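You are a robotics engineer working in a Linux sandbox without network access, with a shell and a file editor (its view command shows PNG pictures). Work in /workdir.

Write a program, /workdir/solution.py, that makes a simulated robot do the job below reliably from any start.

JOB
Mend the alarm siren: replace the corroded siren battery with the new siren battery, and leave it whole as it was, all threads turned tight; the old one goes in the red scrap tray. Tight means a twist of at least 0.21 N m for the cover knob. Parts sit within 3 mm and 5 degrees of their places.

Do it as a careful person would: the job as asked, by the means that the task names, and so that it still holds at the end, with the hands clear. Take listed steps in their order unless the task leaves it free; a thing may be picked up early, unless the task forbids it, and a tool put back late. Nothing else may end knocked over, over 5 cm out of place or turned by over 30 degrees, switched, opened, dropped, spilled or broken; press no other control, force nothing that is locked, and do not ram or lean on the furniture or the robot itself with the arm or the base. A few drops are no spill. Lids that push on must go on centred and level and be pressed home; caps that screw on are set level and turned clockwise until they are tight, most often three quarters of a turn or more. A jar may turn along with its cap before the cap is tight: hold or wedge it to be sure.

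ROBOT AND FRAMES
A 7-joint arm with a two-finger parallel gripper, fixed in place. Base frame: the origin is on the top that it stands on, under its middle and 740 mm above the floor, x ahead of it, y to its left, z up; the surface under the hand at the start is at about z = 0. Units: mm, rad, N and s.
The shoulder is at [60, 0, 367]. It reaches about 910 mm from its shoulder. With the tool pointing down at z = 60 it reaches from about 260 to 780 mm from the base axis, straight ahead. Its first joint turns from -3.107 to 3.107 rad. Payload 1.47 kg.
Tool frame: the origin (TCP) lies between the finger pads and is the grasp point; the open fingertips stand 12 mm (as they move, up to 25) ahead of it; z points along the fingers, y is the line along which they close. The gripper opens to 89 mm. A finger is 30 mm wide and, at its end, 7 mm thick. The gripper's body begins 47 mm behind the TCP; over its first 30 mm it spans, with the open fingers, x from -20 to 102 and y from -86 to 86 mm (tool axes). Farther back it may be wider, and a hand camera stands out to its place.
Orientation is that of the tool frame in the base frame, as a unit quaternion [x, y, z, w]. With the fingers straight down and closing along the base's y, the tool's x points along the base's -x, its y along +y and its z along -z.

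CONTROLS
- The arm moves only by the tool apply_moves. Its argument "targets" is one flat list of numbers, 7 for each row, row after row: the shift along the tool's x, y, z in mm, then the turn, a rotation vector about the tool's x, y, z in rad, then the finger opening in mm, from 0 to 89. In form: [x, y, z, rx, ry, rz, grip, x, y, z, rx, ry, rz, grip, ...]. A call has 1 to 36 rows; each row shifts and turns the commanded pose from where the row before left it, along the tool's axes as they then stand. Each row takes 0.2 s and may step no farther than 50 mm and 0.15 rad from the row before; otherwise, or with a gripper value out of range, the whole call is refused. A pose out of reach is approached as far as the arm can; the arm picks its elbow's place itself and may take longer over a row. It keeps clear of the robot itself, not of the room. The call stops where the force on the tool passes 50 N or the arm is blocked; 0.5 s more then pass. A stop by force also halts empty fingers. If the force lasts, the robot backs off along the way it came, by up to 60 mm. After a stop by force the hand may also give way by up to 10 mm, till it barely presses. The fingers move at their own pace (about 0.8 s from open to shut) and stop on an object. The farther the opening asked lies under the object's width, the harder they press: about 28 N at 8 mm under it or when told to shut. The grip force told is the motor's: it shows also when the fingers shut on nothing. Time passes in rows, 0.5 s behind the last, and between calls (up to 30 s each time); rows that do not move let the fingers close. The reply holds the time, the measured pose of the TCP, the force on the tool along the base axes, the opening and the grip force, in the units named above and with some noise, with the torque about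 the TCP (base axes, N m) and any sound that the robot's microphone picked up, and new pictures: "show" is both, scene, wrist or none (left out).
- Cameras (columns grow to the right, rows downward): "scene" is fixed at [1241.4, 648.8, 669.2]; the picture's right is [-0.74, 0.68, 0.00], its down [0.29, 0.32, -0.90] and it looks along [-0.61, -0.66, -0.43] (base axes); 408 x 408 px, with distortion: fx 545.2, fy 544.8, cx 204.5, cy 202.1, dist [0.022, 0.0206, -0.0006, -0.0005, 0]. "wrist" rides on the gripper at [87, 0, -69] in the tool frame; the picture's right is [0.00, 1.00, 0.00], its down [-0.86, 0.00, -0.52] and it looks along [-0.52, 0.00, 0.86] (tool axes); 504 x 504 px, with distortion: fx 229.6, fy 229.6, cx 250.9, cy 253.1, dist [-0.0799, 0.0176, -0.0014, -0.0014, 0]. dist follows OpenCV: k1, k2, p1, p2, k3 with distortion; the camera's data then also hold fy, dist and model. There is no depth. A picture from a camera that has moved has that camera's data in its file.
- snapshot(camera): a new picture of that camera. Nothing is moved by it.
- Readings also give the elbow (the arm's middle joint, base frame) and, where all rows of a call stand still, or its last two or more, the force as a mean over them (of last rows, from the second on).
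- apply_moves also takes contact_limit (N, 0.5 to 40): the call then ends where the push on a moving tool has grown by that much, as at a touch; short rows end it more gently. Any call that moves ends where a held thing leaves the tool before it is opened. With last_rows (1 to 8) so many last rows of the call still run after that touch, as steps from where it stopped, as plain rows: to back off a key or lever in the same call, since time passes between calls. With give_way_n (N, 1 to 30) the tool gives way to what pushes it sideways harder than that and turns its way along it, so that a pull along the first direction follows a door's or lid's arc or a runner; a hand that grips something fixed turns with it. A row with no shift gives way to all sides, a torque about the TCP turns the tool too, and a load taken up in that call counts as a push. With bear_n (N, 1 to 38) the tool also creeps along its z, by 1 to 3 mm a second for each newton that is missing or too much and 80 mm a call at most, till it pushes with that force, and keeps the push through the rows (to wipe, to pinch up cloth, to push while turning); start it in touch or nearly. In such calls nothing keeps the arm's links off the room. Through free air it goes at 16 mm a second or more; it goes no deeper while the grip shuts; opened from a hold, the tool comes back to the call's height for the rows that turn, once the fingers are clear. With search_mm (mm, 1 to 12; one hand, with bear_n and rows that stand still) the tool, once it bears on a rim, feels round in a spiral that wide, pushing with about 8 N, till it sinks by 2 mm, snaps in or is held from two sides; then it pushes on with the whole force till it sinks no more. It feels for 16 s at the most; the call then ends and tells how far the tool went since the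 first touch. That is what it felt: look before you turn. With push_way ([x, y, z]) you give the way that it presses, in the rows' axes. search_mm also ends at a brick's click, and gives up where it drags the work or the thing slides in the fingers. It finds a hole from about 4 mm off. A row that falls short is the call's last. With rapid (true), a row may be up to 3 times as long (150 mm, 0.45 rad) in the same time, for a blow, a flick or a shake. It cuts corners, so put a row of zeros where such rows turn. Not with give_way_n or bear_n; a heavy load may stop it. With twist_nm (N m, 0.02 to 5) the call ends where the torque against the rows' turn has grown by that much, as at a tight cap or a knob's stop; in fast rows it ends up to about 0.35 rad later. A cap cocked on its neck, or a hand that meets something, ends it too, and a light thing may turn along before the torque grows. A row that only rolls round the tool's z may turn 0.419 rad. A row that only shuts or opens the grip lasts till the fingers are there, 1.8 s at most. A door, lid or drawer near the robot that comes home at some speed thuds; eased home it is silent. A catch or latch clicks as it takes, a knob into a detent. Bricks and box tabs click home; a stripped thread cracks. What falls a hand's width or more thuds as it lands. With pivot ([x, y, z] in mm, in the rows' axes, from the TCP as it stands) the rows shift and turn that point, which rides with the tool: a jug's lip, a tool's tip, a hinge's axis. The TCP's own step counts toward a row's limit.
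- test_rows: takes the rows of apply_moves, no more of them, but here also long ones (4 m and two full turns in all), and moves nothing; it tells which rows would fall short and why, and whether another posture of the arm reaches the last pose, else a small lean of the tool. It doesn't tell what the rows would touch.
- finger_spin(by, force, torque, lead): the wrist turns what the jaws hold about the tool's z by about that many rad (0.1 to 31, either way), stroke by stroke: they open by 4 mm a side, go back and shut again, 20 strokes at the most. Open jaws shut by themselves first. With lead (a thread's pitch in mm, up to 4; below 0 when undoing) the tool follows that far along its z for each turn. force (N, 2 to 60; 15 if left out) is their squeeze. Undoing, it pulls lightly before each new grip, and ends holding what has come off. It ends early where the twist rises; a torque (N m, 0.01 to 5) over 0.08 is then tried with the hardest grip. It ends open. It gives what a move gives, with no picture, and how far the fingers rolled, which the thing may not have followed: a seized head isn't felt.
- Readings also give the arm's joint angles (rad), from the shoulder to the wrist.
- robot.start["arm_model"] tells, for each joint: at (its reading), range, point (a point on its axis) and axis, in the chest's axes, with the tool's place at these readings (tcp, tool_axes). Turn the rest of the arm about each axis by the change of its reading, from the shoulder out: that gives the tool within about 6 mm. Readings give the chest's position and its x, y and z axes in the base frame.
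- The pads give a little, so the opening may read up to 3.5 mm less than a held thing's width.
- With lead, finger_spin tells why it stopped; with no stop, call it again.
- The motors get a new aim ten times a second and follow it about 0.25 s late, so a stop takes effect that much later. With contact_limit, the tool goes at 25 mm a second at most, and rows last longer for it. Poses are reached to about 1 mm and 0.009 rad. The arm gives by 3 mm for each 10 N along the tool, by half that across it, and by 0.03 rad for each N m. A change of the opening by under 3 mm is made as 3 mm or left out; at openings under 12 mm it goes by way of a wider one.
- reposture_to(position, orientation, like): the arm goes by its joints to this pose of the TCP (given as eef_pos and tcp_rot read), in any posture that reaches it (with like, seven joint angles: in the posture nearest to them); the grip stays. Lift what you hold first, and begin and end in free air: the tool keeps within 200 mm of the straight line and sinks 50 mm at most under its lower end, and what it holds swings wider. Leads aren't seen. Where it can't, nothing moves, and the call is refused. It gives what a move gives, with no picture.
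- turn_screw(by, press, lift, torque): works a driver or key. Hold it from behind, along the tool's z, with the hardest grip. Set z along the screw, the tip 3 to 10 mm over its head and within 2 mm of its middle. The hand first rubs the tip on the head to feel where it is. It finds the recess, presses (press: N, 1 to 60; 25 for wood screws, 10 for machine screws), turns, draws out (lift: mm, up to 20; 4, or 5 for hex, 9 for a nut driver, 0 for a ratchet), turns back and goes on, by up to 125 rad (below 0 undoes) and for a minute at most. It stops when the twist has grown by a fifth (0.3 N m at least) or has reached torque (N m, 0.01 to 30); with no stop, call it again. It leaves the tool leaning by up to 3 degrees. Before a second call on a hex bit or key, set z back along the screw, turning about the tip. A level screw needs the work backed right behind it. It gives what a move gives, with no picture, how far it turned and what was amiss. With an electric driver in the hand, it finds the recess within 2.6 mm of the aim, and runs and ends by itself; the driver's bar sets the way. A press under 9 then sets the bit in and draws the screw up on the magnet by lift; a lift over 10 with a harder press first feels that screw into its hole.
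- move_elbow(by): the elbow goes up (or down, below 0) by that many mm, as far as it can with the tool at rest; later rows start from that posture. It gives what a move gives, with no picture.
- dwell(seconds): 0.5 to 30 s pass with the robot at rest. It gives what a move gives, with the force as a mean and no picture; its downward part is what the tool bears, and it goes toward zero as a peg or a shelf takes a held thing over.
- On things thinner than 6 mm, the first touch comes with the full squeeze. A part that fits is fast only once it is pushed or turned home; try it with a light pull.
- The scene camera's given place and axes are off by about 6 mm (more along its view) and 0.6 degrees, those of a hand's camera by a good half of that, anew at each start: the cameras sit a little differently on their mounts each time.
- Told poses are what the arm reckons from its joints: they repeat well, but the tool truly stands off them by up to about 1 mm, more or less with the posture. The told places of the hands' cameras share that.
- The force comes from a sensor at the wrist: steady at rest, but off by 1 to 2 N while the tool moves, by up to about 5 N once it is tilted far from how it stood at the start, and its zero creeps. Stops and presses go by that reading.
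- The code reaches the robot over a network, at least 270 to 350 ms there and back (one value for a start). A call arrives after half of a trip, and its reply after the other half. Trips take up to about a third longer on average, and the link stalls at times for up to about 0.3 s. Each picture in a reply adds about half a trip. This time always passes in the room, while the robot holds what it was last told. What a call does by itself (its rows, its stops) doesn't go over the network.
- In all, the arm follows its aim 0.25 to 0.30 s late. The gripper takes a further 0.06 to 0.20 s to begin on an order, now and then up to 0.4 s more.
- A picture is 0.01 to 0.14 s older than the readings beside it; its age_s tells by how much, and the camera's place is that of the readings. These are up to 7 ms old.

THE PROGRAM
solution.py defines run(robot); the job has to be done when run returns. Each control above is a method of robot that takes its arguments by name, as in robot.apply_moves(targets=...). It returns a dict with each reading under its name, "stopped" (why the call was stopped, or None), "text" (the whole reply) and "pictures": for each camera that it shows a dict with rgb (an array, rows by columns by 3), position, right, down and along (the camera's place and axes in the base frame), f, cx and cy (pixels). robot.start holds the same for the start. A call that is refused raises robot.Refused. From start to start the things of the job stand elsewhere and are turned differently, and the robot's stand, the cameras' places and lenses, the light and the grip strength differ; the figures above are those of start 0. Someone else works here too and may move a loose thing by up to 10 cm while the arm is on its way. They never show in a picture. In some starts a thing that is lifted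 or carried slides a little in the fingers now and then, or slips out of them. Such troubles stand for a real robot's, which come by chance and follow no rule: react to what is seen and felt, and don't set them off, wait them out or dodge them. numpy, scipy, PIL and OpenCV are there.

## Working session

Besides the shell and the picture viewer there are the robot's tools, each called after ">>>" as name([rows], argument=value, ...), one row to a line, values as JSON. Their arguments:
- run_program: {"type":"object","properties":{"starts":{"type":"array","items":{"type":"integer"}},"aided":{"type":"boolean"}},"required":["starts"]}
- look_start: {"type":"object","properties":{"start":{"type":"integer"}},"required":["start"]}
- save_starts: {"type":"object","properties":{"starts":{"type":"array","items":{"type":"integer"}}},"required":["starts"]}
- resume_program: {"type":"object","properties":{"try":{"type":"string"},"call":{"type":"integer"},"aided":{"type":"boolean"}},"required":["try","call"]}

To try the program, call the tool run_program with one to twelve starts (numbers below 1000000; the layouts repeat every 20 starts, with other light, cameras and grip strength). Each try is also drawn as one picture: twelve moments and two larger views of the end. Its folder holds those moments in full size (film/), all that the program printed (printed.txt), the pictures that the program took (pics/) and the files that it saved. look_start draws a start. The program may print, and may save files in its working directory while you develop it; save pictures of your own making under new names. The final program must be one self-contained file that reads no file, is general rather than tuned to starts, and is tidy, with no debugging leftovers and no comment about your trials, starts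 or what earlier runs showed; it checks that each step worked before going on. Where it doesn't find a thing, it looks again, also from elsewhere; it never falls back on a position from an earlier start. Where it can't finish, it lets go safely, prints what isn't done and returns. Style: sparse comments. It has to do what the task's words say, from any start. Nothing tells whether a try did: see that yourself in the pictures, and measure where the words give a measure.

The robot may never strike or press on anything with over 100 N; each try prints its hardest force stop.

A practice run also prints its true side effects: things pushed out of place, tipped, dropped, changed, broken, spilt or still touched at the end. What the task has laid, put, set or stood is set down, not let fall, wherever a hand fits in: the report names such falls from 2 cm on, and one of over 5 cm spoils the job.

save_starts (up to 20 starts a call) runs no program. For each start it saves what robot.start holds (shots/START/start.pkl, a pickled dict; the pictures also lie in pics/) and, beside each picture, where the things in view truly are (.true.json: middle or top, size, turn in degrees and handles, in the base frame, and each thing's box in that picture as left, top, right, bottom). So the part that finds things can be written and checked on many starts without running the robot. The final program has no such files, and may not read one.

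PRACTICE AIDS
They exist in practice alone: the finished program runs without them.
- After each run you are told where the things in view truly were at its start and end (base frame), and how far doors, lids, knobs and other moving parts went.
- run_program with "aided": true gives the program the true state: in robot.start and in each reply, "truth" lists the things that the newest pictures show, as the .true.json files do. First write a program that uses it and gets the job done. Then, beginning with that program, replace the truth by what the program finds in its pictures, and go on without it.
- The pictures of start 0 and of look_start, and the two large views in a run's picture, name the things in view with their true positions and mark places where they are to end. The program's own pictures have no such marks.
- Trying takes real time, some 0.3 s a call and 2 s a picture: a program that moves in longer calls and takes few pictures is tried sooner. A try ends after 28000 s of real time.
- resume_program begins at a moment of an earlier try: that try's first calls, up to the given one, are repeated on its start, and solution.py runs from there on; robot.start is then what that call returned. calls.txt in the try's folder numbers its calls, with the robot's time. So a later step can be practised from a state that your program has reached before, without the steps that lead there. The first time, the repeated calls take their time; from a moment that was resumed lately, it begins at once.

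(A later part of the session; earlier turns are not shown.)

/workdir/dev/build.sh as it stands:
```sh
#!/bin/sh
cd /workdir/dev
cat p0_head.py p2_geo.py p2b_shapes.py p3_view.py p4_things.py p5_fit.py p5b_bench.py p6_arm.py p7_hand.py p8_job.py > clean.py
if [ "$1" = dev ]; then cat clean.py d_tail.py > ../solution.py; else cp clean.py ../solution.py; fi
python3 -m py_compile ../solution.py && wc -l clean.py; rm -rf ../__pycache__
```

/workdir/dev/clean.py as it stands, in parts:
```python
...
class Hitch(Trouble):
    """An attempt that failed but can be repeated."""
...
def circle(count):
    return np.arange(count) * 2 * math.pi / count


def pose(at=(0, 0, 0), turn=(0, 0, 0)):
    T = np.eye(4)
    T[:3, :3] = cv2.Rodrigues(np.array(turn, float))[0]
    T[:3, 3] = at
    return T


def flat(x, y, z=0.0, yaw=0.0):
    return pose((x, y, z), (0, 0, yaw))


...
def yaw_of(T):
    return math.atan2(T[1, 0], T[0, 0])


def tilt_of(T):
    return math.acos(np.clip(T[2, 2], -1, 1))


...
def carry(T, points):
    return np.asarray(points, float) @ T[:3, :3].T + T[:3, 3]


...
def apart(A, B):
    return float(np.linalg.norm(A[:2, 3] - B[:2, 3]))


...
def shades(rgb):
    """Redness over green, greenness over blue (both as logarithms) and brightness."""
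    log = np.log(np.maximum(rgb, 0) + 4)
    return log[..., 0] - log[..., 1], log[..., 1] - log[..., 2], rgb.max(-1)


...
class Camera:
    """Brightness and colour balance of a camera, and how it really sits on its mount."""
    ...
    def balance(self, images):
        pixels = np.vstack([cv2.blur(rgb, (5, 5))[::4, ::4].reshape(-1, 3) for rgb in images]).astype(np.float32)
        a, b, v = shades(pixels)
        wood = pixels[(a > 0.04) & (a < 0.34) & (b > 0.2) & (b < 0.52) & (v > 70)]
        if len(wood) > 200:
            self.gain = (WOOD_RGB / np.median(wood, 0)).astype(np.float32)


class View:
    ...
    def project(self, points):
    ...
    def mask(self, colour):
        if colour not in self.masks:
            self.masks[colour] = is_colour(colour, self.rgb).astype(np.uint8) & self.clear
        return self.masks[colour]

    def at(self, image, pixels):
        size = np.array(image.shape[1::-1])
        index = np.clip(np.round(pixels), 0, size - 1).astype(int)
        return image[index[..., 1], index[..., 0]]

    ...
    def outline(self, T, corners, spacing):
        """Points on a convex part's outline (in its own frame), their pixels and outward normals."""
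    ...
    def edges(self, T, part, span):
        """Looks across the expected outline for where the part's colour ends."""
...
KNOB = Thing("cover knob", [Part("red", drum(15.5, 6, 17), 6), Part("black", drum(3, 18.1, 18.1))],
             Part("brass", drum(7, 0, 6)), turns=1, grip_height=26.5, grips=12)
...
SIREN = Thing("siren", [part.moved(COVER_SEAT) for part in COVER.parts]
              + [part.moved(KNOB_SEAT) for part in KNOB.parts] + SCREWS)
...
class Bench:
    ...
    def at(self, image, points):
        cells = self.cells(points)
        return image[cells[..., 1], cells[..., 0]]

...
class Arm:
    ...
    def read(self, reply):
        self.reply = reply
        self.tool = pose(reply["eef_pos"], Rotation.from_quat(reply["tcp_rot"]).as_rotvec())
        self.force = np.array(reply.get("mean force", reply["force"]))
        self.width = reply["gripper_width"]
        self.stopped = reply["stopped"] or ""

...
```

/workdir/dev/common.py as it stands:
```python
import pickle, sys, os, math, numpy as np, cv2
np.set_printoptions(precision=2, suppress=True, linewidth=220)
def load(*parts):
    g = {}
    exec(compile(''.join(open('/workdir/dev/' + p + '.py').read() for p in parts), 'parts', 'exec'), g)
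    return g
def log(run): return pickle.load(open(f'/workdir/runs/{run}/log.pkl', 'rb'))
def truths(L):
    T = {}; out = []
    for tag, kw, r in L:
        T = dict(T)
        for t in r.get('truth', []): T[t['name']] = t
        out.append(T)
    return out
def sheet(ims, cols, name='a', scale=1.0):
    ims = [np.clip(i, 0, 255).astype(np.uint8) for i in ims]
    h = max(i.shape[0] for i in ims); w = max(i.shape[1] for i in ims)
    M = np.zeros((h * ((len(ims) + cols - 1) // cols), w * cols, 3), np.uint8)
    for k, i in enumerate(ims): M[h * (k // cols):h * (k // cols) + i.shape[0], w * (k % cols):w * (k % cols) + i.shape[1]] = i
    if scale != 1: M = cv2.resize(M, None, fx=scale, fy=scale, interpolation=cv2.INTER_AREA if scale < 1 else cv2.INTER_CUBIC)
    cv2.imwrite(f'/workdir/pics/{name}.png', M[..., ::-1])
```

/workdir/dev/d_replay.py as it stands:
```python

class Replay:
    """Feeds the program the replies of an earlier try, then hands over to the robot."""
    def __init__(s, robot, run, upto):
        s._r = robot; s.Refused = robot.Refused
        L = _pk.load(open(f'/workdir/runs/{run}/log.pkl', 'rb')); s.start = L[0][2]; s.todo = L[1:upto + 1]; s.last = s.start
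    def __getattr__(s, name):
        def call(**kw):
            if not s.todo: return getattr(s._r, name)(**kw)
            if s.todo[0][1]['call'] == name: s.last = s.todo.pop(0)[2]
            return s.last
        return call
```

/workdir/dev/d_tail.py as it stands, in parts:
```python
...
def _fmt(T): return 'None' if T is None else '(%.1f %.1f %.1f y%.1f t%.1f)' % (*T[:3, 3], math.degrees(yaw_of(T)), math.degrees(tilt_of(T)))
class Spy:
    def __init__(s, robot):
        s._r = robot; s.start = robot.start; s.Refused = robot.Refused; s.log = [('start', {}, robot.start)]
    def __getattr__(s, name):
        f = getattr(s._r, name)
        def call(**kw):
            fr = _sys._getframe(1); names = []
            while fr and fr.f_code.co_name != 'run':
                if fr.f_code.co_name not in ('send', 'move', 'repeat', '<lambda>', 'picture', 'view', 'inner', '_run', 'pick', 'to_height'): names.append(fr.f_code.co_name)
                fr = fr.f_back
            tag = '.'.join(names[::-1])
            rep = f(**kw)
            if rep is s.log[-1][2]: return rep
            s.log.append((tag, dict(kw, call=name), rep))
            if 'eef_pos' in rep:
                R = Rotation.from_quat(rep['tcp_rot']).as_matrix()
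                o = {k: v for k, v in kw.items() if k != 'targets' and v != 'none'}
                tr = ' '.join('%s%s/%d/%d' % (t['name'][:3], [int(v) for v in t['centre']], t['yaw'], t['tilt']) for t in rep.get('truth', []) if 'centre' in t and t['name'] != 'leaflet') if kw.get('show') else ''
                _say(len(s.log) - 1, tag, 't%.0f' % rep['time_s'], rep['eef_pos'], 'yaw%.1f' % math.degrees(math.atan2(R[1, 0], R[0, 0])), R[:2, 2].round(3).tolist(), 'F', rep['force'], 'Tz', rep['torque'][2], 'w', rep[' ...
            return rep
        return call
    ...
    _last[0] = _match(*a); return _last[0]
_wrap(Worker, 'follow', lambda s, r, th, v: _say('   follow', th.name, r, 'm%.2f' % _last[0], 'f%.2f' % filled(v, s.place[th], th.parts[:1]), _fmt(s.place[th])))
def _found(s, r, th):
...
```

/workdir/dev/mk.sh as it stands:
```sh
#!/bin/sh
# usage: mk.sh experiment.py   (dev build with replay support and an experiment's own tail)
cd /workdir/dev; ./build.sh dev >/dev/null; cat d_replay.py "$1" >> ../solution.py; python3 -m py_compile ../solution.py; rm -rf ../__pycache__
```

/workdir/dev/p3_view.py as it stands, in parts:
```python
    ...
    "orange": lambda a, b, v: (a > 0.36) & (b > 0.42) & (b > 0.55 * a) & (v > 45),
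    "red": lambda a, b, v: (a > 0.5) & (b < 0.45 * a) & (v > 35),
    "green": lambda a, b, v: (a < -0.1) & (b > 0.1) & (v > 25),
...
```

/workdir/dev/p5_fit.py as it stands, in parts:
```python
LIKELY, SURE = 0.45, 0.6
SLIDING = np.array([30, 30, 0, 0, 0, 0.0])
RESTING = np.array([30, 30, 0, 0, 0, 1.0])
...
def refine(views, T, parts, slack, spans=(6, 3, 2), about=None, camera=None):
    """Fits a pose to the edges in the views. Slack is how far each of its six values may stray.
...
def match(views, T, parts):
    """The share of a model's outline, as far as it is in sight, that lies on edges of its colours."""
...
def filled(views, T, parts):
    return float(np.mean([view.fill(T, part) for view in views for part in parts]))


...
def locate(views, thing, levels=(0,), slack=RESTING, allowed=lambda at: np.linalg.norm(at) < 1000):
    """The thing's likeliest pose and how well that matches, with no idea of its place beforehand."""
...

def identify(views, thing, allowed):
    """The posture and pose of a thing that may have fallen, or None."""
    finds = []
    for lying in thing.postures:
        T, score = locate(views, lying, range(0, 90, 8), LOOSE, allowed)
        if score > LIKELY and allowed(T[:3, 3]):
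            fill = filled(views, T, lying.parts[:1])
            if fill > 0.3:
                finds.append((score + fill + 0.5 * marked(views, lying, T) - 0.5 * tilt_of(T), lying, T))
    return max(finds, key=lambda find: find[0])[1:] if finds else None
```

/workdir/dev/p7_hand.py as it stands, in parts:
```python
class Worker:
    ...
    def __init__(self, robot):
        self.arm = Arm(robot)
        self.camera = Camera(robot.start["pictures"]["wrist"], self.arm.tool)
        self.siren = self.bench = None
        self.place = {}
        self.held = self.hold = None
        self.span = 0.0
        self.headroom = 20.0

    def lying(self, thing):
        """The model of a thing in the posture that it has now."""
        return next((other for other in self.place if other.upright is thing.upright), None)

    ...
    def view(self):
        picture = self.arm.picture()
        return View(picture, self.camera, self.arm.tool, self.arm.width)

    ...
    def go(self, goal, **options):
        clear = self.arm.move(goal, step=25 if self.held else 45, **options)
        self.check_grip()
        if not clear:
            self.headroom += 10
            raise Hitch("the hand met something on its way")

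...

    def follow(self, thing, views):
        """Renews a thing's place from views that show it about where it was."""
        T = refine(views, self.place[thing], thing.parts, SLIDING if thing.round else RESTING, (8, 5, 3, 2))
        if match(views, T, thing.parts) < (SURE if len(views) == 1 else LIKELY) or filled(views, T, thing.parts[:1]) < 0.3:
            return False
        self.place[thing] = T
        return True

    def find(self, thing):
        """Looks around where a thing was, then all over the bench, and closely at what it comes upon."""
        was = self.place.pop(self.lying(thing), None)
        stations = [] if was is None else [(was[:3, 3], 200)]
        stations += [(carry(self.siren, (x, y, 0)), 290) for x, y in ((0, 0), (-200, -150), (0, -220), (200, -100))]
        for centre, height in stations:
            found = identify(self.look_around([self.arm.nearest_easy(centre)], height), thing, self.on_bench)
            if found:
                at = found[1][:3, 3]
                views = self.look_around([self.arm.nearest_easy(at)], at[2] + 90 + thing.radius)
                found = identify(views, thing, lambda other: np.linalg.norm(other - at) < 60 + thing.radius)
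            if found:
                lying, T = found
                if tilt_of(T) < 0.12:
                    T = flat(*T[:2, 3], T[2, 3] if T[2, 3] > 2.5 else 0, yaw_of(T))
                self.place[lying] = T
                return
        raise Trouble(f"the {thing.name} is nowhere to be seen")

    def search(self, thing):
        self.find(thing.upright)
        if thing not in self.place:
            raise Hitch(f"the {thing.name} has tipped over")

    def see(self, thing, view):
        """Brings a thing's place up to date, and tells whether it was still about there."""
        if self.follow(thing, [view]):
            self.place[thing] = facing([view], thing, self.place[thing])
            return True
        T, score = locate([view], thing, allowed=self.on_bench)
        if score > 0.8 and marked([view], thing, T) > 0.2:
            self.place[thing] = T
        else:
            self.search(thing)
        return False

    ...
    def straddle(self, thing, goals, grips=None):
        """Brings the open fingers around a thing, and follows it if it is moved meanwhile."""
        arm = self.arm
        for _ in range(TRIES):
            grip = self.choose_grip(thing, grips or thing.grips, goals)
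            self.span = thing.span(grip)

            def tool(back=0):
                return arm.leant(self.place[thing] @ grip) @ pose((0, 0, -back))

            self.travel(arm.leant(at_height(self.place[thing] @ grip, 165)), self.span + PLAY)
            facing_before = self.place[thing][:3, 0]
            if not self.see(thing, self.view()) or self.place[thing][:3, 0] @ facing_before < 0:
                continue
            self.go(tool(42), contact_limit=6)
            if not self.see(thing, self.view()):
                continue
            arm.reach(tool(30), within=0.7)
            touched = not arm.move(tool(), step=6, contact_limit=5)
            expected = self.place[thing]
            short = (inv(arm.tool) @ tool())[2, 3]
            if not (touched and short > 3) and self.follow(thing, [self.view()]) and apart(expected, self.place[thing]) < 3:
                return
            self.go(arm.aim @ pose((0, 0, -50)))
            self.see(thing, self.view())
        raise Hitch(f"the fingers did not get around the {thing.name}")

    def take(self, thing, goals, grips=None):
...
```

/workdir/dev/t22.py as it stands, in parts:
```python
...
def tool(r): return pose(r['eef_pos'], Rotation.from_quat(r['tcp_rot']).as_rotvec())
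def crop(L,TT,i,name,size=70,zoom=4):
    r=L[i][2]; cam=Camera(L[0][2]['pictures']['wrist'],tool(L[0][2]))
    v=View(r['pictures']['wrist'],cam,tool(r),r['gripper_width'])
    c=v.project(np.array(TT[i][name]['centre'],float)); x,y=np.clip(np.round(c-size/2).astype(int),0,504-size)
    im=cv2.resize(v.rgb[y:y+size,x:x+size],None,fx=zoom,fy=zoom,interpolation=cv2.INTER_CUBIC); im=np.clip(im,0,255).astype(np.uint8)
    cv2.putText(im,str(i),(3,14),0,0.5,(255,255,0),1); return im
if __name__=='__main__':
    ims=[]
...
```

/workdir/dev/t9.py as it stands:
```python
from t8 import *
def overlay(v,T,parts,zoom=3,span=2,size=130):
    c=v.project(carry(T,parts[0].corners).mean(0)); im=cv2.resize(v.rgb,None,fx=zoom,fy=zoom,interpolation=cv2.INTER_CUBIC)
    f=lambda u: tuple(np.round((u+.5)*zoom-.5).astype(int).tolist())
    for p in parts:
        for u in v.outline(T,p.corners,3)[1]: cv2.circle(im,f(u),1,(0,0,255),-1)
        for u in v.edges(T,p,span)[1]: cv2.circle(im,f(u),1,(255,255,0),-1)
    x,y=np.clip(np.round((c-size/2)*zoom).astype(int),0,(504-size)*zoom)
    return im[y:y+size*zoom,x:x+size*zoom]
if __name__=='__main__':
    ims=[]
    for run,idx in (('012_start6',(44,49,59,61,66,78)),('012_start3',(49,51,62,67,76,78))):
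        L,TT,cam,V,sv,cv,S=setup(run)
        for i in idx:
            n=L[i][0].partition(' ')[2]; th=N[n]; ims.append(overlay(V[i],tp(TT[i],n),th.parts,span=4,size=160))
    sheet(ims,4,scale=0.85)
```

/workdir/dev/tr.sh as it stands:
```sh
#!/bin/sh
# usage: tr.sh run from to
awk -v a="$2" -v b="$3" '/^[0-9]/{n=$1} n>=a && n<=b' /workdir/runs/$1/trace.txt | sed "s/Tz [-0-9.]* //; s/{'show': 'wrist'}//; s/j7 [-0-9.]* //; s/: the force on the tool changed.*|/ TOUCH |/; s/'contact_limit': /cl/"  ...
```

```bash
cd /workdir/dev; head -12 ../runs/019_start7/printed.txt; ./tr.sh 019_start7 48 110 170 | grep -v "look_around" | sed 's/^\([0-9]*\) [a-z_]*\.\(stand_up\.\)*/\1 /' | cut -c1-150 | head -80
```

```text
   FOUND cover knob posture 2 (287.9 -370.8 0.7 y-133.3 t10.3) ([285.0, -371.0, 15.0], 138.0, 90)
Trying again: the cover knob has tipped over.
   FOUND cover knob posture 2 (165.9 -427.1 0.0 y-75.7 t0.0) ([166.0, -428.0, 15.0], -165.0, 90)
   FOUND cover knob posture 2 (165.6 -427.1 0.0 y-76.8 t0.0) ([166.0, -428.0, 15.0], -165.0, 90)
   FOUND cover knob posture 2 (165.4 -427.2 0.0 y-76.6 t0.0) ([166.0, -428.0, 15.0], -165.0, 90)
   FOUND cover knob posture 2 (168.4 -426.1 0.6 y-75.4 t10.9) ([166.0, -428.0, 15.0], -165.0, 90)
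   FOUND cover knob posture 2 (167.7 -426.7 0.2 y-75.6 t7.3) ([166.0, -428.0, 15.0], -165.0, 90)
   FOUND cover knob posture 2 (165.0 -427.9 0.0 y-75.0 t0.0) ([166.0, -428.0, 15.0], -165.0, 90)
Trying again: the fingers did not get around the cover knob.
   FOUND cover knob posture 2 (167.5 -424.1 0.0 y-76.1 t0.0) ([168.0, -425.0, 15.0], -166.0, 90)
   FOUND cover knob posture 2 (169.5 -423.5 0.2 y-75.9 t8.8) ([168.0, -425.0, 15.0], -166.0, 90)
   FOUND cover knob posture 2 (171.2 -424.4 0.8 y-76.2 t13.7) ([168.0, -425.0, 15.0], -166.0, 90)
   FOUND cover knob posture 2 (287.9 -370.8 0.7 y-133.3 t10.3) ([285.0, -371.0, 15.0], 138.0, 90)
54 tip_up.take.straddle.travel.go t317 [282.7, -368.8, 165.0] yaw-133.3 [0.167, -0.065] F [0.1, -0.6, -0.3] w 51.6    | 
55 tip_up.take.straddle t319 [282.9, -369.2, 165.0] yaw-133.3 [0.167, -0.065] F [0.5, -0.7, -0.3] w 51.6    | new[679, -276, 22]/-118/0 sir[450, -260,
   follow cover knob True m0.95 f0.80 (287.5 -371.0 0.7 y-130.4 t10.3)
56 tip_up.take.straddle.go t324 [275.2, -367.0, 71.4] yaw-130.8 [0.169, -0.054] F [0.4, -1.0, 0.0] w 51.6 {cl6}   | 
57 tip_up.take.straddle t325 [275.0, -366.7, 71.4] yaw-130.8 [0.167, -0.053] F [0.4, -1.1, 0.0] w 51.6    | new[679, -276, 22]/-118/0 sir[450, -260, 5
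   follow cover knob True m0.86 f0.74 (286.9 -371.0 0.7 y-131.6 t10.3)
59 tip_up.take.straddle t329 [280.9, -368.8, 36.9] yaw-131.4 [0.167, -0.056] F [0.6, -0.8, -0.1] w 51.6 {cl5}  stopped in row 5 TOUCH | 
60 tip_up.take.straddle.go t330 [271.8, -365.0, 85.7] yaw-131.5 [0.172, -0.063] F [0.4, -0.3, -0.3] w 51.6    | 
61 tip_up.take.straddle t331 [272.0, -365.7, 86.3] yaw-131.5 [0.171, -0.061] F [0.3, -0.6, -0.1] w 51.6    | new[679, -276, 22]/-118/0 sir[450, -260, 
   follow cover knob True m0.90 f0.79 (286.7 -371.1 0.7 y-133.1 t10.3)
62 tip_up.take.straddle.travel.go t333 [281.3, -369.7, 164.6] yaw-132.9 [0.166, -0.063] F [0.5, -0.5, -0.1] w 51.6    | 
63 tip_up.take.straddle t334 [281.7, -370.1, 164.5] yaw-132.9 [0.168, -0.062] F [0.2, -0.8, 0.1] w 51.6    | new[679, -276, 22]/-118/0 sir[450, -260, 
   follow cover knob True m0.91 f0.76 (287.3 -371.0 0.7 y-133.4 t10.3)
64 tip_up.take.straddle.go t339 [275.5, -367.4, 71.8] yaw-133.5 [0.168, -0.065] F [0.4, -1.1, -0.2] w 51.6 {cl6}   | 
65 tip_up.take.straddle t340 [275.3, -366.9, 71.7] yaw-133.4 [0.168, -0.063] F [0.4, -1.0, -0.2] w 51.6    | new[679, -276, 22]/-118/0 sir[450, -260, 
   follow cover knob True m0.83 f0.84 (286.6 -371.1 0.7 y-131.2 t10.3)
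68 tip_up.take.straddle t345 [281.8, -369.5, 30.9] yaw-131.2 [0.171, -0.059] F [0.5, -0.3, 0.0] w 51.6 {cl5}  stopped in row 6 TOUCH | 
69 tip_up.take.straddle t346 [281.8, -369.5, 31.0] yaw-131.2 [0.171, -0.059] F [0.6, -0.3, -0.1] w 51.6    | new[679, -276, 22]/-118/0 sir[450, -260, 
   follow cover knob True m0.79 f0.69 (287.0 -371.0 0.7 y-132.4 t10.3)
70 tip_up.take.fingers t348 [281.0, -369.4, 31.1] yaw-131.2 [0.171, -0.059] F [0.5, -0.6, 0.1] w 30.8    | 
71 tip_up.hover.travel.go t351 [281.4, -368.7, 59.3] yaw-131.2 [0.171, -0.059] F [0.7, -0.9, -0.1] w 30.8 {cl12}   | 
72 tip_up.hover.travel.go t353 [168.3, -425.1, 81.9] yaw-75.6 [-0.002, 0.001] F [0.8, -0.6, 0.0] w 30.8    | 
73 tip_up.hover.check_hold t354 [168.2, -424.8, 81.6] yaw-75.7 [-0.002, 0.001] F [0.7, -0.7, 0.0] w 30.8    | new[679, -276, 22]/-118/0 sir[450, -260,
   hold cover knob [-0.6  0.  31.2] yaw0.0 [-0.004 -0.   ] m0.80 (168.0 -424.1 50.4 y-75.7 t0.2)
74 tip_up.set_down.lower.go t357 [168.6, -425.3, 55.6] yaw-75.8 [-0.002, 0.001] F [0.4, -0.7, -0.1] w 30.8 {cl6}   | 
79 tip_up.set_down.lower.check_hold t362 [168.6, -425.4, 53.3] yaw-75.7 [-0.002, 0.001] F [0.8, -0.7, -0.2] w 30.8    | new[679, -276, 22]/-118/0 sir[
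   hold cover knob [-0.7  0.  31.2] yaw0.0 [-0.004 -0.   ] m0.75 (168.4 -424.7 22.1 y-75.7 t0.2)
80 tip_up.set_down.lower t366 [167.9, -425.2, 32.4] yaw-75.8 [-0.002, 0.001] F [0.7, -0.9, 0.0] w 30.8 {cl4}  stopped in row 13 TOUCH | 
   lowered cover knob gap1.2 off0.6
81 tip_up.set_down.release.fingers t368 [167.8, -425.1, 32.3] yaw-75.8 [-0.002, 0.001] F [0.7, -0.8, -0.1] w 51.6    | 
82 tip_up.set_down.release.go t369 [167.8, -425.3, 77.3] yaw-75.8 [-0.002, 0.001] F [0.5, -0.8, -0.4] w 51.6    | 
83 tip_up.set_down t370 [168.3, -425.0, 77.6] yaw-75.8 [-0.002, 0.001] F [0.5, -0.5, -0.3] w 51.6    | new[679, -276, 22]/-118/0 sir[450, -260, 59]/18
   follow cover knob True m0.65 f0.55 (165.6 -427.1 0.0 y-75.5 t0.0)
84 tip_up.take.straddle.travel.go t372 [169.4, -441.3, 164.1] yaw-75.3 [-0.122, 0.459] F [0.7, -0.9, -0.3] w 51.6    | 
85 tip_up.take.straddle t373 [169.6, -441.8, 164.6] yaw-75.3 [-0.122, 0.459] F [0.7, -0.9, 0.0] w 51.6    | new[679, -276, 22]/-118/0 sir[450, -260, 5
   follow cover knob True m0.71 f0.51 (166.3 -427.8 0.0 y-76.6 t0.0)
86 tip_up.take.straddle.go t379 [174.7, -462.3, 68.1] yaw-76.8 [-0.109, 0.462] F [0.5, -0.5, 0.0] w 51.6 {cl6}   | 
87 tip_up.take.straddle t380 [174.3, -462.3, 68.3] yaw-76.8 [-0.109, 0.462] F [0.5, -0.7, 0.2] w 51.6    | new[679, -276, 22]/-118/0 sir[450, -260, 59
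   follow cover knob False m0.57 f0.25 (166.3 -427.8 0.0 y-76.6 t0.0)
   FOUND cover knob posture 2 (165.9 -427.1 0.0 y-75.7 t0.0) ([166.0, -428.0, 15.0], -165.0, 90)
105 tip_up.take.straddle.travel.go t432 [170.0, -441.6, 165.5] yaw-75.7 [-0.118, 0.453] F [0.9, -0.9, 0.1] w 51.6    | 
106 tip_up.take.straddle t433 [169.7, -441.8, 165.6] yaw-75.6 [-0.115, 0.453] F [1.0, -0.9, 0.0] w 51.6    | new[679, -276, 22]/-118/0 sir[450, -260, 
   follow cover knob True m0.71 f0.47 (166.6 -427.8 0.0 y-76.7 t0.0)
107 tip_up.take.straddle.go t438 [175.1, -461.9, 68.3] yaw-76.6 [-0.109, 0.457] F [0.7, -0.7, 0.4] w 51.6 {cl6}   | 
108 tip_up.take.straddle t439 [175.0, -461.8, 68.5] yaw-76.6 [-0.109, 0.457] F [0.8, -0.8, 0.4] w 51.6    | new[679, -276, 22]/-118/0 sir[450, -260, 5
   follow cover knob False m0.54 f0.25 (166.6 -427.8 0.0 y-76.7 t0.0)
```

```bash
cd /workdir/dev; cat > t25.py <<'E'
from t22 import *
from t9 import overlay as _ov
import t9
def setup2(run):
    L=log(run); TT=truths(L); cam=Camera(L[0][2]['pictures']['wrist'],tool(L[0][2]))
    V={i:View(r['pictures']['wrist'],cam,tool(r),r['gripper_width']) for i,(tg,k,r) in enumerate(L) if 'wrist' in r.get('pictures',{})}
    sv=[V[i] for i in V if L[i][0].startswith('survey.look')][:8]
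    cam.balance([v.raw for v in sv[:4]])
    S=locate(sv[:4],SIREN)[0]; S=refine(sv[:4],S,SIREN.parts,RESTING,(8,5,3,2,2),camera=cam); S=refine(sv,S,SIREN.parts,RESTING,(8,5,3,2,2),camera=cam)
    return L,TT,cam,V,S
def overlay(v,T,parts,zoom=4,span=2,size=90):
    c=v.project(carry(T,parts[0].corners).mean(0)); im=cv2.resize(v.rgb,None,fx=zoom,fy=zoom,interpolation=cv2.INTER_CUBIC)
    f=lambda u: tuple(np.round((u+.5)*zoom-.5).astype(int).tolist())
    for p in parts:
        for u in v.outline(T,p.corners,3)[1]: cv2.circle(im,f(u),1,(0,0,255),-1)
        for u in v.edges(T,p,span)[1]: cv2.circle(im,f(u),1,(255,255,0),-1)
    x,y=np.clip(np.round((c-size/2)*zoom).astype(int),0,(504-size)*zoom)
    m=cv2.resize(v.mask(parts[0].colour)*255,None,fx=zoom,fy=zoom,interpolation=cv2.INTER_NEAREST)
    return im[y:y+size*zoom,x:x+size*zoom], np.dstack([m[y:y+size*zoom,x:x+size*zoom]]*3)
if __name__=='__main__':
    L,TT,cam,V,S=setup2('019_start7'); l=KNOB.postures[2]; T=flat(166,-427.5,0,math.radians(-76))
    o=[overlay(V[i],T,l.parts) for i in (57,83,85,87)]
    sheet([a for a,b in o]+[b for a,b in o],4)
    for i in (83,87):
        v=V[i]
        for p in ((8,0,15),(8,0,25),(8,8,8),(2.5,0,31)):
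            c=v.at(v.rgb,v.project(carry(T,p))); print(i,p,c,np.array(shades(c)))
E
python3 t25.py
```

```text
83 (8, 0, 15) [18.92  0.99  0.28] [ 1.52  0.15 18.92]
83 (8, 0, 25) [60.43 24.14 13.41] [ 0.83  0.48 60.43]
83 (8, 8, 8) [53.39 22.79 10.32] [ 0.76  0.63 53.39]
83 (2.5, 0, 31) [118.51  46.37  45.42] [  0.89   0.02 118.51]
87 (8, 0, 15) [30.56  9.33  4.88] [ 0.95  0.41 30.56]
87 (8, 0, 25) [56.12 22.41 11.75] [ 0.82  0.52 56.12]
87 (8, 8, 8) [56.95 22.77 11.73] [ 0.82  0.53 56.95]
87 (2.5, 0, 31) [169.92  76.97  70.22] [  0.76   0.09 169.92]
```

View /workdir/pics/a.png

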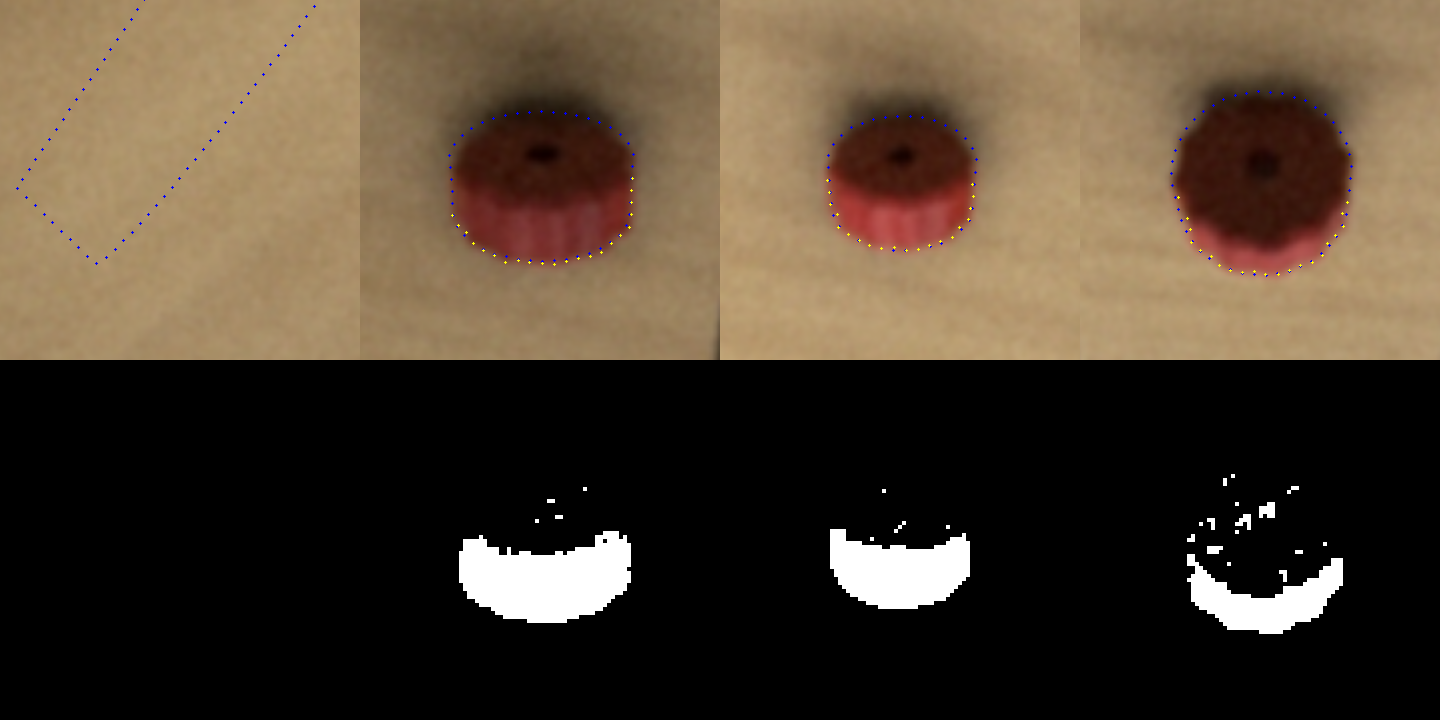

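```bash
cd /workdir/dev; cat > sub.py <<'E'
def sub(f, a, b, n=1):
    f='/workdir/dev/'+f
    s=open(f).read(); assert s.count(a)>=1, (f,a); open(f,'w').write(s.replace(a,b) if n==0 else s.replace(a,b,n))
E
python3 t8.py 012_start3 012_start6 > /tmp/before.txt
python3 - <<'E'
from sub import sub
sub('p3_view.py','''(a > 0.5) & (b < 0.45 * a) & (v > 35),''','''(a > 0.5) & (b < np.where(v < 80, 0.85, 0.45) * a) & (v > 30),''')
sub('p5_fit.py','''def identify(''','''def settled(views, thing, T):
    """The plainest pose that matches about as well: level on the table, level higher up, or as it is."""
    x, y, z = carry(T, thing.middle)
    score = match(views, T, thing.parts)
    for height in (thing.middle[2], z):
        level = refine(views, flat(x, y, height, yaw_of(T)) @ pose(-thing.middle), thing.parts, RESTING, (3, 2))
        if match(views, level, thing.parts) > score - 0.08:
            return level
    return T


def identify(''')
sub('p5_fit.py','''            fill = filled(views, T, lying.parts[:1])
''','''            T = settled(views, lying, T)
            fill = filled(views, T, lying.parts[:1])
''')
sub('p7_hand.py','''                lying, T = found
                if tilt_of(T) < 0.12:
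                    T = flat(*T[:2, 3], T[2, 3] if T[2, 3] > 2.5 else 0, yaw_of(T))
                self.place[lying] = T
''','''                self.place[found[0]] = found[1]
''')
sub('p7_hand.py','''    def follow(self, thing, views):
        """Renews a thing's place from views that show it about where it was."""
        T = refine(views, self.place[thing], thing.parts, SLIDING if thing.round else RESTING, (8, 5, 3, 2))
        if match(views, T, thing.parts) < (SURE if len(views) == 1 else LIKELY) or filled(views, T, thing.parts[:1]) < 0.3:
            return False
        self.place[thing] = T
        return True
''','''    def follow(self, thing, view):
        """Renews a thing's place from a view that shows it about where it was."""
        T = refine([view], self.place[thing], thing.parts, SLIDING if thing.round else RESTING, (8, 5, 3, 2))
        if match([view], T, thing.parts) > SURE and view.fill(T, thing.parts[0]) > 0.3:
            self.place[thing] = T
            return True
        return thing in self.faint and view.fill(self.place[thing], thing.parts[0]) > 0.12
''')
sub('p7_hand.py','self.follow(thing, [view])','self.follow(thing, view)')
sub('p7_hand.py','self.follow(thing, [self.view()])','self.follow(thing, self.view())')
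sub('p7_hand.py','''        self.place = {}
''','''        self.place = {}
        self.faint = set()
''')
sub('p7_hand.py','''        self.find(thing.upright)
        if thing not in self.place:
            raise Hitch(f"the {thing.name} has tipped over")
''','''        """Finds a thing anew. If it has not moved at all, less is asked of single views from now on."""
        expected = self.place[thing]
        self.find(thing.upright)
        if thing not in self.place:
            raise Hitch(f"the {thing.name} has tipped over")
        if apart(expected, self.place[thing]) < 4:
            self.faint.add(thing)
''')
sub('p7_hand.py','''            self.go(arm.aim @ pose((0, 0, -50)))
            self.see(thing, self.view())
''','''            self.go(arm.aim @ pose((0, 0, -50)))
            if self.see(thing, self.view()) and not touched and apart(expected, self.place[thing]) < 3:
                self.faint.add(thing)
''')
sub('d_tail.py',"filled(v, s.place[th], th.parts[:1])","filled([v], s.place[th], th.parts[:1])")
sub('d_tail.py',"            rep = f(**kw)\n","            if len(s.log) > BUDGET: raise RuntimeError('budget')\n            rep = f(**kw)\n")
sub('d_tail.py',"class Spy:","BUDGET = 420\nclass Spy:")
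E
./build.sh dev; python3 t8.py 012_start3 012_start6 > /tmp/after.txt; diff /tmp/before.txt /tmp/after.txt | grep '^[<>]' | sort -k2,2 -s | cut -c1-120 | head -50
cat > e2.py <<'E'
BUDGET = 150
_run0 = run
def run(robot): _run0(Replay(robot, '019_start7', 83))
E
./mk.sh e2.py; sed -n 80,86p ../runs/019_start7/calls.txt; grep -n "^8[0-4] " ../runs/019_start7/trace.txt | cut -c1-70
```

```text
1216 clean.py
<    25 left cover knob  z 70 [ 0.4 -0.3  0. ]   1.7 m1.00 f0.85 marks [0.0, 0.0]
>    25 left cover knob  z 70 [ 0.4 -0.3  0. ]   1.7 m1.00 f0.86 marks [0.0, 0.0]
<  tray [-1.  -1.6 -0. ]  -0.1 m0.99 1.5252058506011963
>  tray [-1.  -1.6 -0. ]  -0.1 m0.99 1.6983680725097656
<  tray [-0.3  2.1 -0. ] -180.0 m1.01 1.19521164894104
>  tray [-0.3  2.1 -0. ] -180.0 m1.01 1.20174241065979
80 366.2 s apply_moves
81 367.8 s apply_moves
82 369.1 s apply_moves
83 370.2 s apply_moves
84 372.2 s apply_moves
85 373.4 s apply_moves
86 378.6 s apply_moves
95:80 stand_up.tip_up.set_down.lower t366 [167.9, -425.2, 32.4] yaw-75
97:81 stand_up.tip_up.set_down.release.fingers t368 [167.8, -425.1, 32
98:82 stand_up.tip_up.set_down.release.go t369 [167.8, -425.3, 77.3] y
99:83 stand_up.tip_up.set_down t370 [168.3, -425.0, 77.6] yaw-75.8 [-0
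101:84 stand_up.tip_up.take.straddle.travel.go t372 [169.4, -441.3, 16
```

```bash
cd /workdir/dev; cat > e2.py <<'E'
BUDGET = 150
_run0 = run
def run(robot): _run0(Replay(robot, '019_start7', 53))
E
./mk.sh e2.py
```

```text
(no output)
```

>>> resume_program(try="019_start7", call=53, aided=true)

```text
start 7: the program ran to its end; ended at 550 s after 97 calls; force stops 0; side effects: none; picture: runs/020_start7/film.png
truly, at the start (base frame, mm): new siren battery middle [679.0, -276.0, 22.0], turned -118.0 degrees; siren cover middle [450.0, -260.0, 59.0], turned 180.0 degrees; cover knob middle [388.0, -260.0, 85.0], turned 180.0 degrees; scrap top [682.0, -107.0, 4.0], turned -22.0 degrees; leaflet middle [490.0, -513.0, 133.0], turned 169.0 degrees
truly, at the end (base frame, mm): new siren battery middle [679.0, -276.0, 22.0], turned -118.0 degrees; siren cover middle [450.0, -260.0, 59.0], turned 180.0 degrees; cover knob middle [168.0, -426.0, 15.0], turned -167.0 degrees; scrap top [682.0, -107.0, 4.0], turned -22.0 degrees; leaflet middle [490.0, -513.0, 133.0], turned 169.0 degrees
   FOUND cover knob posture 2 (284.8 -370.3 0.0 y-133.4 t0.0) ([285.0, -371.0, 15.0], 138.0, 90)
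Trying again: the cover knob has tipped over.
   FOUND cover knob posture 3 (242.2 -243.9 0.0 y1.1 t0.0)
Trying again: the cover knob has tipped over.
   FOUND cover knob posture 2 (171.0 -412.2 0.0 y-76.9 t0.0) ([171.0, -413.0, 15.0], -165.0, 90)
Traceback (most recent call last):
  File "solution.py", line 1270, in run
    try: _run(r)
         ~~~~^^^
  File "solution.py", line 1211, in run
    job.repeat(steps[0][1])
    ~~~~~~~~~~^^^^^^^^^^^^^
  File "solution.py", line 1015, in repeat
    self.stand_up(thing)
    ~~~~~~~~~~~~~^^^^^^^
  File "solution.py", line 994, in stand_up
    self.tip_up(self.lying(thing))
    ~~~~~~~~~~~^^^^^^^^^^^^^^^^^^^
  File "solution.py", line 985, in tip_up
    self.take(lying, [spot], [lying.tipping_grip])
    ~~~~~~~~~^^^^^^^^^^^^^^^^^^^^^^^^^^^^^^^^^^^^^
  File "solution.py", line 862, in take
    self.straddle(thing, goals, grips)
    ~~~~~~~~~~~~~^^^^^^^^^^^^^^^^^^^^^
  File "solution.py", line 849, in straddle
    touched = not arm.move(tool(), step=6, contact_limit=5)
                  ~~~~~~~~^^^^^^^^^^^^^^^^^^^^^^^^^^^^^^^^^
  File "solution.py", line 641, in move
    self.send(poses[first:first + 36], **options)
    ~~~~~~~~~^^^^^^^^^^^^^^^^^^^^^^^^^^^^^^^^^^^^
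  File "solution.py", line 632, in send
    self.read(self.robot.apply_moves(targets=[float(v) for v in rows], **options))
              ~~~~~~~~~~~~~~~~~~~~~~^^^^^^^^^^^^^^^^^^^^^^^^^^^^^^^^^^^^^^^^^^^^^
  File "solution.py", line 1235, in call
    if len(s.log) > BUDGET: raise RuntimeError('budget')
                            ^^^^^^^^^^^^^^^^^^^^^^^^^^^^
RuntimeError: budget
```

```bash
cd /workdir/dev; cat > tr.sh <<'E'
#!/bin/sh
# usage: tr.sh run from to [cols] [truth prefix]
awk -v a="$2" -v b="$3" '/^[0-9]/{n=$1} n>=a && n<=b' /workdir/runs/$1/trace.txt | grep -v "\.reach \|look_around" | sed "s/Tz [-0-9.]* //; s/{'show': 'wrist'}//; s/j7 [-0-9.]* //; s/: the force on the tool changed.*|/ TOUCH |/; s/'contact_limit': /cl/; s/stand_up\.//; s/  */ /g" | python3 -c "
import sys,re
for l in sys.stdin:
    l=l.rstrip()
    if '|' in l:
        a,b=l.split('|',1); w=a.split(' ',2); w[1]='.'.join(w[1].split('.')[-3:])
        l=' '.join(w)+' '.join(re.findall(r'${5:-XXX}\[[^]]*\]/\S*',b))+' '+' '.join(re.findall(r'hear.*',b))
    print(l[:${4:-170}])"
E
./tr.sh 020_start7 53 150 170 cov | head -90
```

```text
 FOUND cover knob posture 2 (284.8 -370.3 0.0 y-133.4 t0.0) ([285.0, -371.0, 15.0], 138.0, 90)
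54 straddle.travel.go t323 [271.5, -376.4, 118.0] yaw69.5 [-0.004, -0.001] F [0.7, -0.3, 0.1] w 88.8 {cl12}  
55 straddle.travel.go t329 [284.5, -370.7, 165.1] yaw-133.5 [0.003, 0.003] F [0.2, -0.7, -0.1] w 52.0  
56 tip_up.take.straddle t330 [284.5, -370.6, 164.9] yaw-133.3 [0.003, 0.003] F [0.2, -0.6, -0.1] w 52.0  
 follow cover knob False m0.00 f0.00 (284.8 -370.3 0.0 y-133.4 t0.0)
 FOUND cover knob posture 3 (242.2 -243.9 0.0 y1.1 t0.0)
73 straddle.travel.go t380 [241.9, -244.5, 165.7] yaw-88.5 [0.001, 0.001] F [0.6, -0.2, 0.2] w 52.0  
74 tip_up.take.straddle t381 [241.8, -244.4, 165.6] yaw-88.5 [0.001, 0.001] F [0.7, -0.4, 0.0] w 52.0  
 follow cover knob True m0.94 f0.56 (242.6 -243.6 0.0 y1.1 t0.0)
75 take.straddle.go t386 [242.7, -244.3, 69.0] yaw-88.5 [0.001, 0.001] F [1.0, -0.4, -0.1] w 52.0 {cl6}  
76 tip_up.take.straddle t387 [242.5, -244.2, 69.1] yaw-88.5 [0.001, 0.001] F [0.9, -0.5, 0.0] w 52.0  
 follow cover knob True m0.96 f0.67 (241.8 -243.8 0.0 y1.1 t0.0)
78 tip_up.take.straddle t390 [242.5, -244.0, 27.2] yaw-89.1 [0.001, 0.001] F [1.2, -0.8, -0.2] w 52.0 {cl5}  
79 tip_up.take.straddle t392 [242.3, -244.0, 27.2] yaw-89.1 [0.001, 0.001] F [1.0, -0.7, -0.3] w 52.0  
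 follow cover knob True m0.64 f0.70 (241.9 -243.7 0.0 y1.1 t0.0)
80 tip_up.take.fingers t394 [242.3, -244.0, 27.2] yaw-89.1 [0.001, 0.001] F [0.9, -0.6, -0.2] w 32.0  
81 hover.travel.go t395 [241.7, -244.3, 47.6] yaw-89.1 [0.003, 0.0] F [1.0, -0.5, -0.1] w 32.0 {cl12}  
82 hover.travel.go t398 [168.7, -424.2, 76.9] yaw-165.8 [-0.001, -0.004] F [1.3, -0.2, -0.4] w 32.0  
83 tip_up.hover.check_hold t400 [168.2, -423.9, 76.5] yaw-165.8 [-0.003, -0.004] F [0.8, -0.5, -0.1] w 32.0 cov[168, -425, 58]/107/180 
 hold cover knob [-0.3 0. 27.2] yaw-90.0 [-0.001 0. ] m0.28 (168.4 -424.0 49.3 y-75.7 t0.4)
84 set_down.lower.go t402 [167.9, -424.0, 49.7] yaw-165.6 [0.002, 0.002] F [0.6, -0.4, 0.1] w 32.0 {cl6}  
86 set_down.lower.check_hold t404 [167.7, -423.8, 49.1] yaw-165.6 [0.002, 0.002] F [0.8, -0.7, -0.2] w 32.0 cov[168, -424, 31]/107/180 
 hold cover knob [-0.3 0. 27.2] yaw-90.0 [-0.001 0. ] m0.33 (168.0 -423.7 21.9 y-75.6 t0.1)
87 tip_up.set_down.lower t408 [167.4, -424.6, 27.2] yaw-165.6 [0.002, 0.002] F [1.0, -0.6, 0.3] w 32.0 {cl4} stopped in row 14 TOUCH  
 lowered cover knob gap1.1 off0.6
88 set_down.release.fingers t410 [167.3, -424.6, 27.1] yaw-165.6 [0.002, 0.002] F [0.8, -0.7, -0.1] w 52.0  
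89 set_down.release.go t411 [167.2, -423.6, 71.4] yaw-165.6 [0.002, 0.0] F [1.0, -0.4, 0.2] w 52.0  
90 tip_up.set_down t412 [167.6, -423.8, 71.5] yaw-165.6 [0.002, 0.002] F [0.6, -0.5, -0.1] w 52.0 cov[167, -425, 9]/107/180 
 follow cover knob True m0.85 f0.67 (167.1 -424.6 0.0 y-75.7 t0.0)
91 straddle.travel.go t416 [169.2, -432.6, 165.0] yaw-75.8 [-0.118, 0.455] F [0.6, -0.7, 0.2] w 52.0  
92 tip_up.take.straddle t418 [169.1, -432.7, 165.2] yaw-75.7 [-0.118, 0.455] F [0.5, -0.8, 0.2] w 52.0 cov[167, -425, 9]/107/180 
 follow cover knob True m0.76 f0.67 (167.3 -425.1 0.0 y-75.7 t0.0)
93 take.straddle.go t423 [174.2, -452.0, 69.3] yaw-75.7 [-0.118, 0.455] F [0.7, -0.7, 0.4] w 52.0 {cl6}  
94 tip_up.take.straddle t424 [174.1, -452.0, 69.3] yaw-75.7 [-0.118, 0.455] F [0.7, -0.8, 0.4] w 52.0 cov[167, -425, 9]/107/180 
 follow cover knob True m0.62 f0.71 (167.1 -424.6 0.0 y-75.7 t0.0)
97 tip_up.take.straddle t429 [169.0, -431.8, 31.4] yaw-75.7 [-0.118, 0.455] F [0.7, -1.5, 0.1] w 52.0 {cl5}  
98 tip_up.take.straddle t430 [168.8, -432.0, 31.5] yaw-75.7 [-0.118, 0.455] F [0.7, -1.1, 0.1] w 52.0 cov[167, -425, 9]/107/180 
 follow cover knob True m0.65 f0.70 (166.2 -422.3 0.0 y-75.7 t0.0)
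99 tip_up.take.fingers t432 [168.8, -432.1, 31.6] yaw-75.7 [-0.118, 0.455] F [0.6, -1.1, 0.4] w 32.0  
100 hover.travel.go t434 [169.1, -431.8, 60.4] yaw-75.7 [-0.118, 0.455] F [0.7, -0.8, 0.0] w 32.0 {cl12}  
101 hover.travel.go t438 [160.2, -394.1, 78.2] yaw-75.6 [0.209, -0.815] F [0.7, -0.8, -0.3] w 32.0  
102 hover.travel.mind_elbow t439 [160.0, -394.1, 77.5] yaw-75.4 [0.21, -0.815] F [0.6, -0.7, -0.2] w 32.0 {'by': 400}  
103 tip_up.hover.check_hold t440 [160.0, -394.0, 77.5] yaw-75.7 [0.209, -0.815] F [0.6, -0.7, -0.2] w 32.0 cov[166, -416, 68]/133/95 
 hold cover knob [ 5.9 0. 33.3] yaw0.0 [-0.47 -0. ] m0.83 (167.8 -424.3 64.5 y-76.0 t85.4)
104 tip_up.lower.go t444 [160.1, -393.7, 52.0] yaw-75.4 [0.209, -0.817] F [0.8, -0.5, -0.1] w 32.0 {cl6}  
106 tip_up.lower.check_hold t446 [159.9, -393.9, 50.1] yaw-75.4 [0.209, -0.817] F [0.7, -0.6, 0.0] w 32.0 cov[166, -416, 40]/133/95 
 hold cover knob [ 5.9 0. 33.3] yaw0.0 [-0.47 -0. ] m0.91 (167.6 -424.1 37.1 y-74.5 t85.5)
107 tip_up.lower t451 [160.0, -393.7, 26.5] yaw-75.4 [0.209, -0.817] F [0.8, -0.8, 0.8] w 32.0 {cl4} stopped in row 14 TOUCH  
 lowered cover knob gap-1.8 off0.3
108 tip_up.release.fingers t452 [160.0, -393.7, 26.5] yaw-75.4 [0.209, -0.817] F [0.7, -0.9, 0.0] w 51.6  
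109 tip_up.release.go t453 [151.4, -356.4, 51.0] yaw-75.4 [0.209, -0.817] F [0.7, -0.9, 0.1] w 51.6  
 FOUND cover knob posture 2 (171.0 -412.2 0.0 y-76.9 t0.0) ([171.0, -413.0, 15.0], -165.0, 90)
128 straddle.travel.go t508 [170.9, -412.5, 165.5] yaw-76.8 [0.002, -0.004] F [0.8, -0.9, -0.3] w 51.6  
129 tip_up.take.straddle t509 [170.9, -412.5, 165.2] yaw-76.9 [0.0, -0.003] F [0.8, -0.9, -0.4] w 51.6 cov[171, -413, 15]/-165/90 
 follow cover knob True m0.86 f0.83 (170.6 -412.2 0.0 y-74.6 t0.0)
130 take.straddle.go t514 [170.4, -412.4, 71.2] yaw-74.4 [-0.0, 0.003] F [0.7, -0.8, -0.3] w 51.6 {cl6}  
131 tip_up.take.straddle t515 [170.3, -412.2, 71.4] yaw-74.5 [0.0, -0.0] F [0.8, -0.8, -0.2] w 51.6 cov[171, -413, 15]/-165/90 
 follow cover knob True m0.94 f0.97 (170.2 -412.1 0.0 y-73.0 t0.0)
133 tip_up.take.straddle t519 [169.8, -411.7, 29.9] yaw-73.1 [-0.002, 0.001] F [0.7, -0.8, 0.0] w 51.6 {cl5}  
134 tip_up.take.straddle t520 [170.0, -411.7, 30.1] yaw-73.0 [-0.002, 0.001] F [0.6, -0.7, 0.1] w 51.6 cov[171, -413, 15]/-165/90 
 follow cover knob True m0.88 f0.94 (170.4 -411.7 0.0 y-80.2 t0.0)
135 tip_up.take.fingers t522 [170.0, -411.7, 30.0] yaw-73.0 [-0.002, 0.001] F [0.6, -0.7, 0.0] w 30.0  
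136 hover.travel.go t523 [170.0, -411.4, 50.1] yaw-73.0 [-0.002, 0.001] F [0.6, -0.7, -0.7] w 30.0 {cl12}  
137 hover.travel.go t525 [167.9, -423.9, 80.2] yaw-75.9 [0.0, -0.003] F [0.5, -0.9, -0.5] w 30.0  
138 tip_up.hover.check_hold t526 [168.1, -423.6, 79.7] yaw-75.8 [0.0, -0.003] F [0.8, -0.8, -0.3] w 30.0 cov[169, -425, 65]/-167/90 
 hold cover knob [ 0.1 0. 30.5] yaw-0.0 [-0.002 0. ] m0.95 (168.1 -423.8 49.2 y-75.8 t0.2)
139 set_down.lower.go t528 [168.2, -423.5, 54.3] yaw-75.8 [0.0, -0.003] F [0.5, -0.8, -0.2] w 30.0 {cl6}  
141 set_down.lower.check_hold t530 [168.0, -423.7, 53.1] yaw-75.8 [0.0, -0.003] F [0.5, -0.6, -0.3] w 30.0 cov[169, -425, 38]/-167/90 
 hold cover knob [ 0.1 0. 30.5] yaw-0.0 [-0.002 0. ] m0.89 (168.0 -423.9 22.6 y-75.8 t0.2)
142 tip_up.set_down.lower t535 [168.4, -424.2, 29.8] yaw-75.8 [0.0, -0.003] F [0.5, -0.6, 0.3] w 30.0 {cl4} stopped in row 15 TOUCH  
 lowered cover knob gap-0.7 off0.6
143 set_down.release.fingers t536 [168.3, -424.2, 29.8] yaw-75.8 [0.0, -0.003] F [0.6, -0.8, -0.1] w 51.6  
144 set_down.release.go t538 [168.1, -423.2, 75.2] yaw-75.9 [0.002, -0.001] F [0.7, -0.8, -0.4] w 51.6  
145 tip_up.set_down t539 [168.3, -423.6, 75.1] yaw-75.8 [0.0, -0.003] F [0.7, -0.7, -0.3] w 51.6 cov[168, -426, 15]/-167/90 
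 follow cover knob True m0.89 f0.96 (167.6 -424.9 0.0 y-76.5 t0.0)
146 straddle.travel.go t541 [171.3, -440.4, 165.0] yaw-76.4 [-0.114, 0.455] F [1.1, -1.3, 0.3] w 51.6  
147 tip_up.take.straddle t542 [171.1, -440.3, 164.6] yaw-76.5 [-0.114, 0.458] F [1.0, -0.9, -0.1] w 51.6 cov[168, -426, 15]/-167/90 
 follow cover knob True m1.00 f0.95 (168.0 -425.8 0.0 y-76.2 t0.0)
148 take.straddle.go t547 [176.2, -459.7, 68.0] yaw-76.5 [-0.114, 0.458] F [0.8, -0.9, -0.1] w 51.6 {cl6}  
149 tip_up.take.straddle t548 [176.2, -459.7, 68.0] yaw-76.5 [-0.114, 0.458] F [0.8, -0.9, -0.1] w 51.6 cov[168, -426, 15]/-167/90 
 follow cover knob True m0.80 f0.94 (168.0 -425.2 0.0 y-76.0 t0.0)
```

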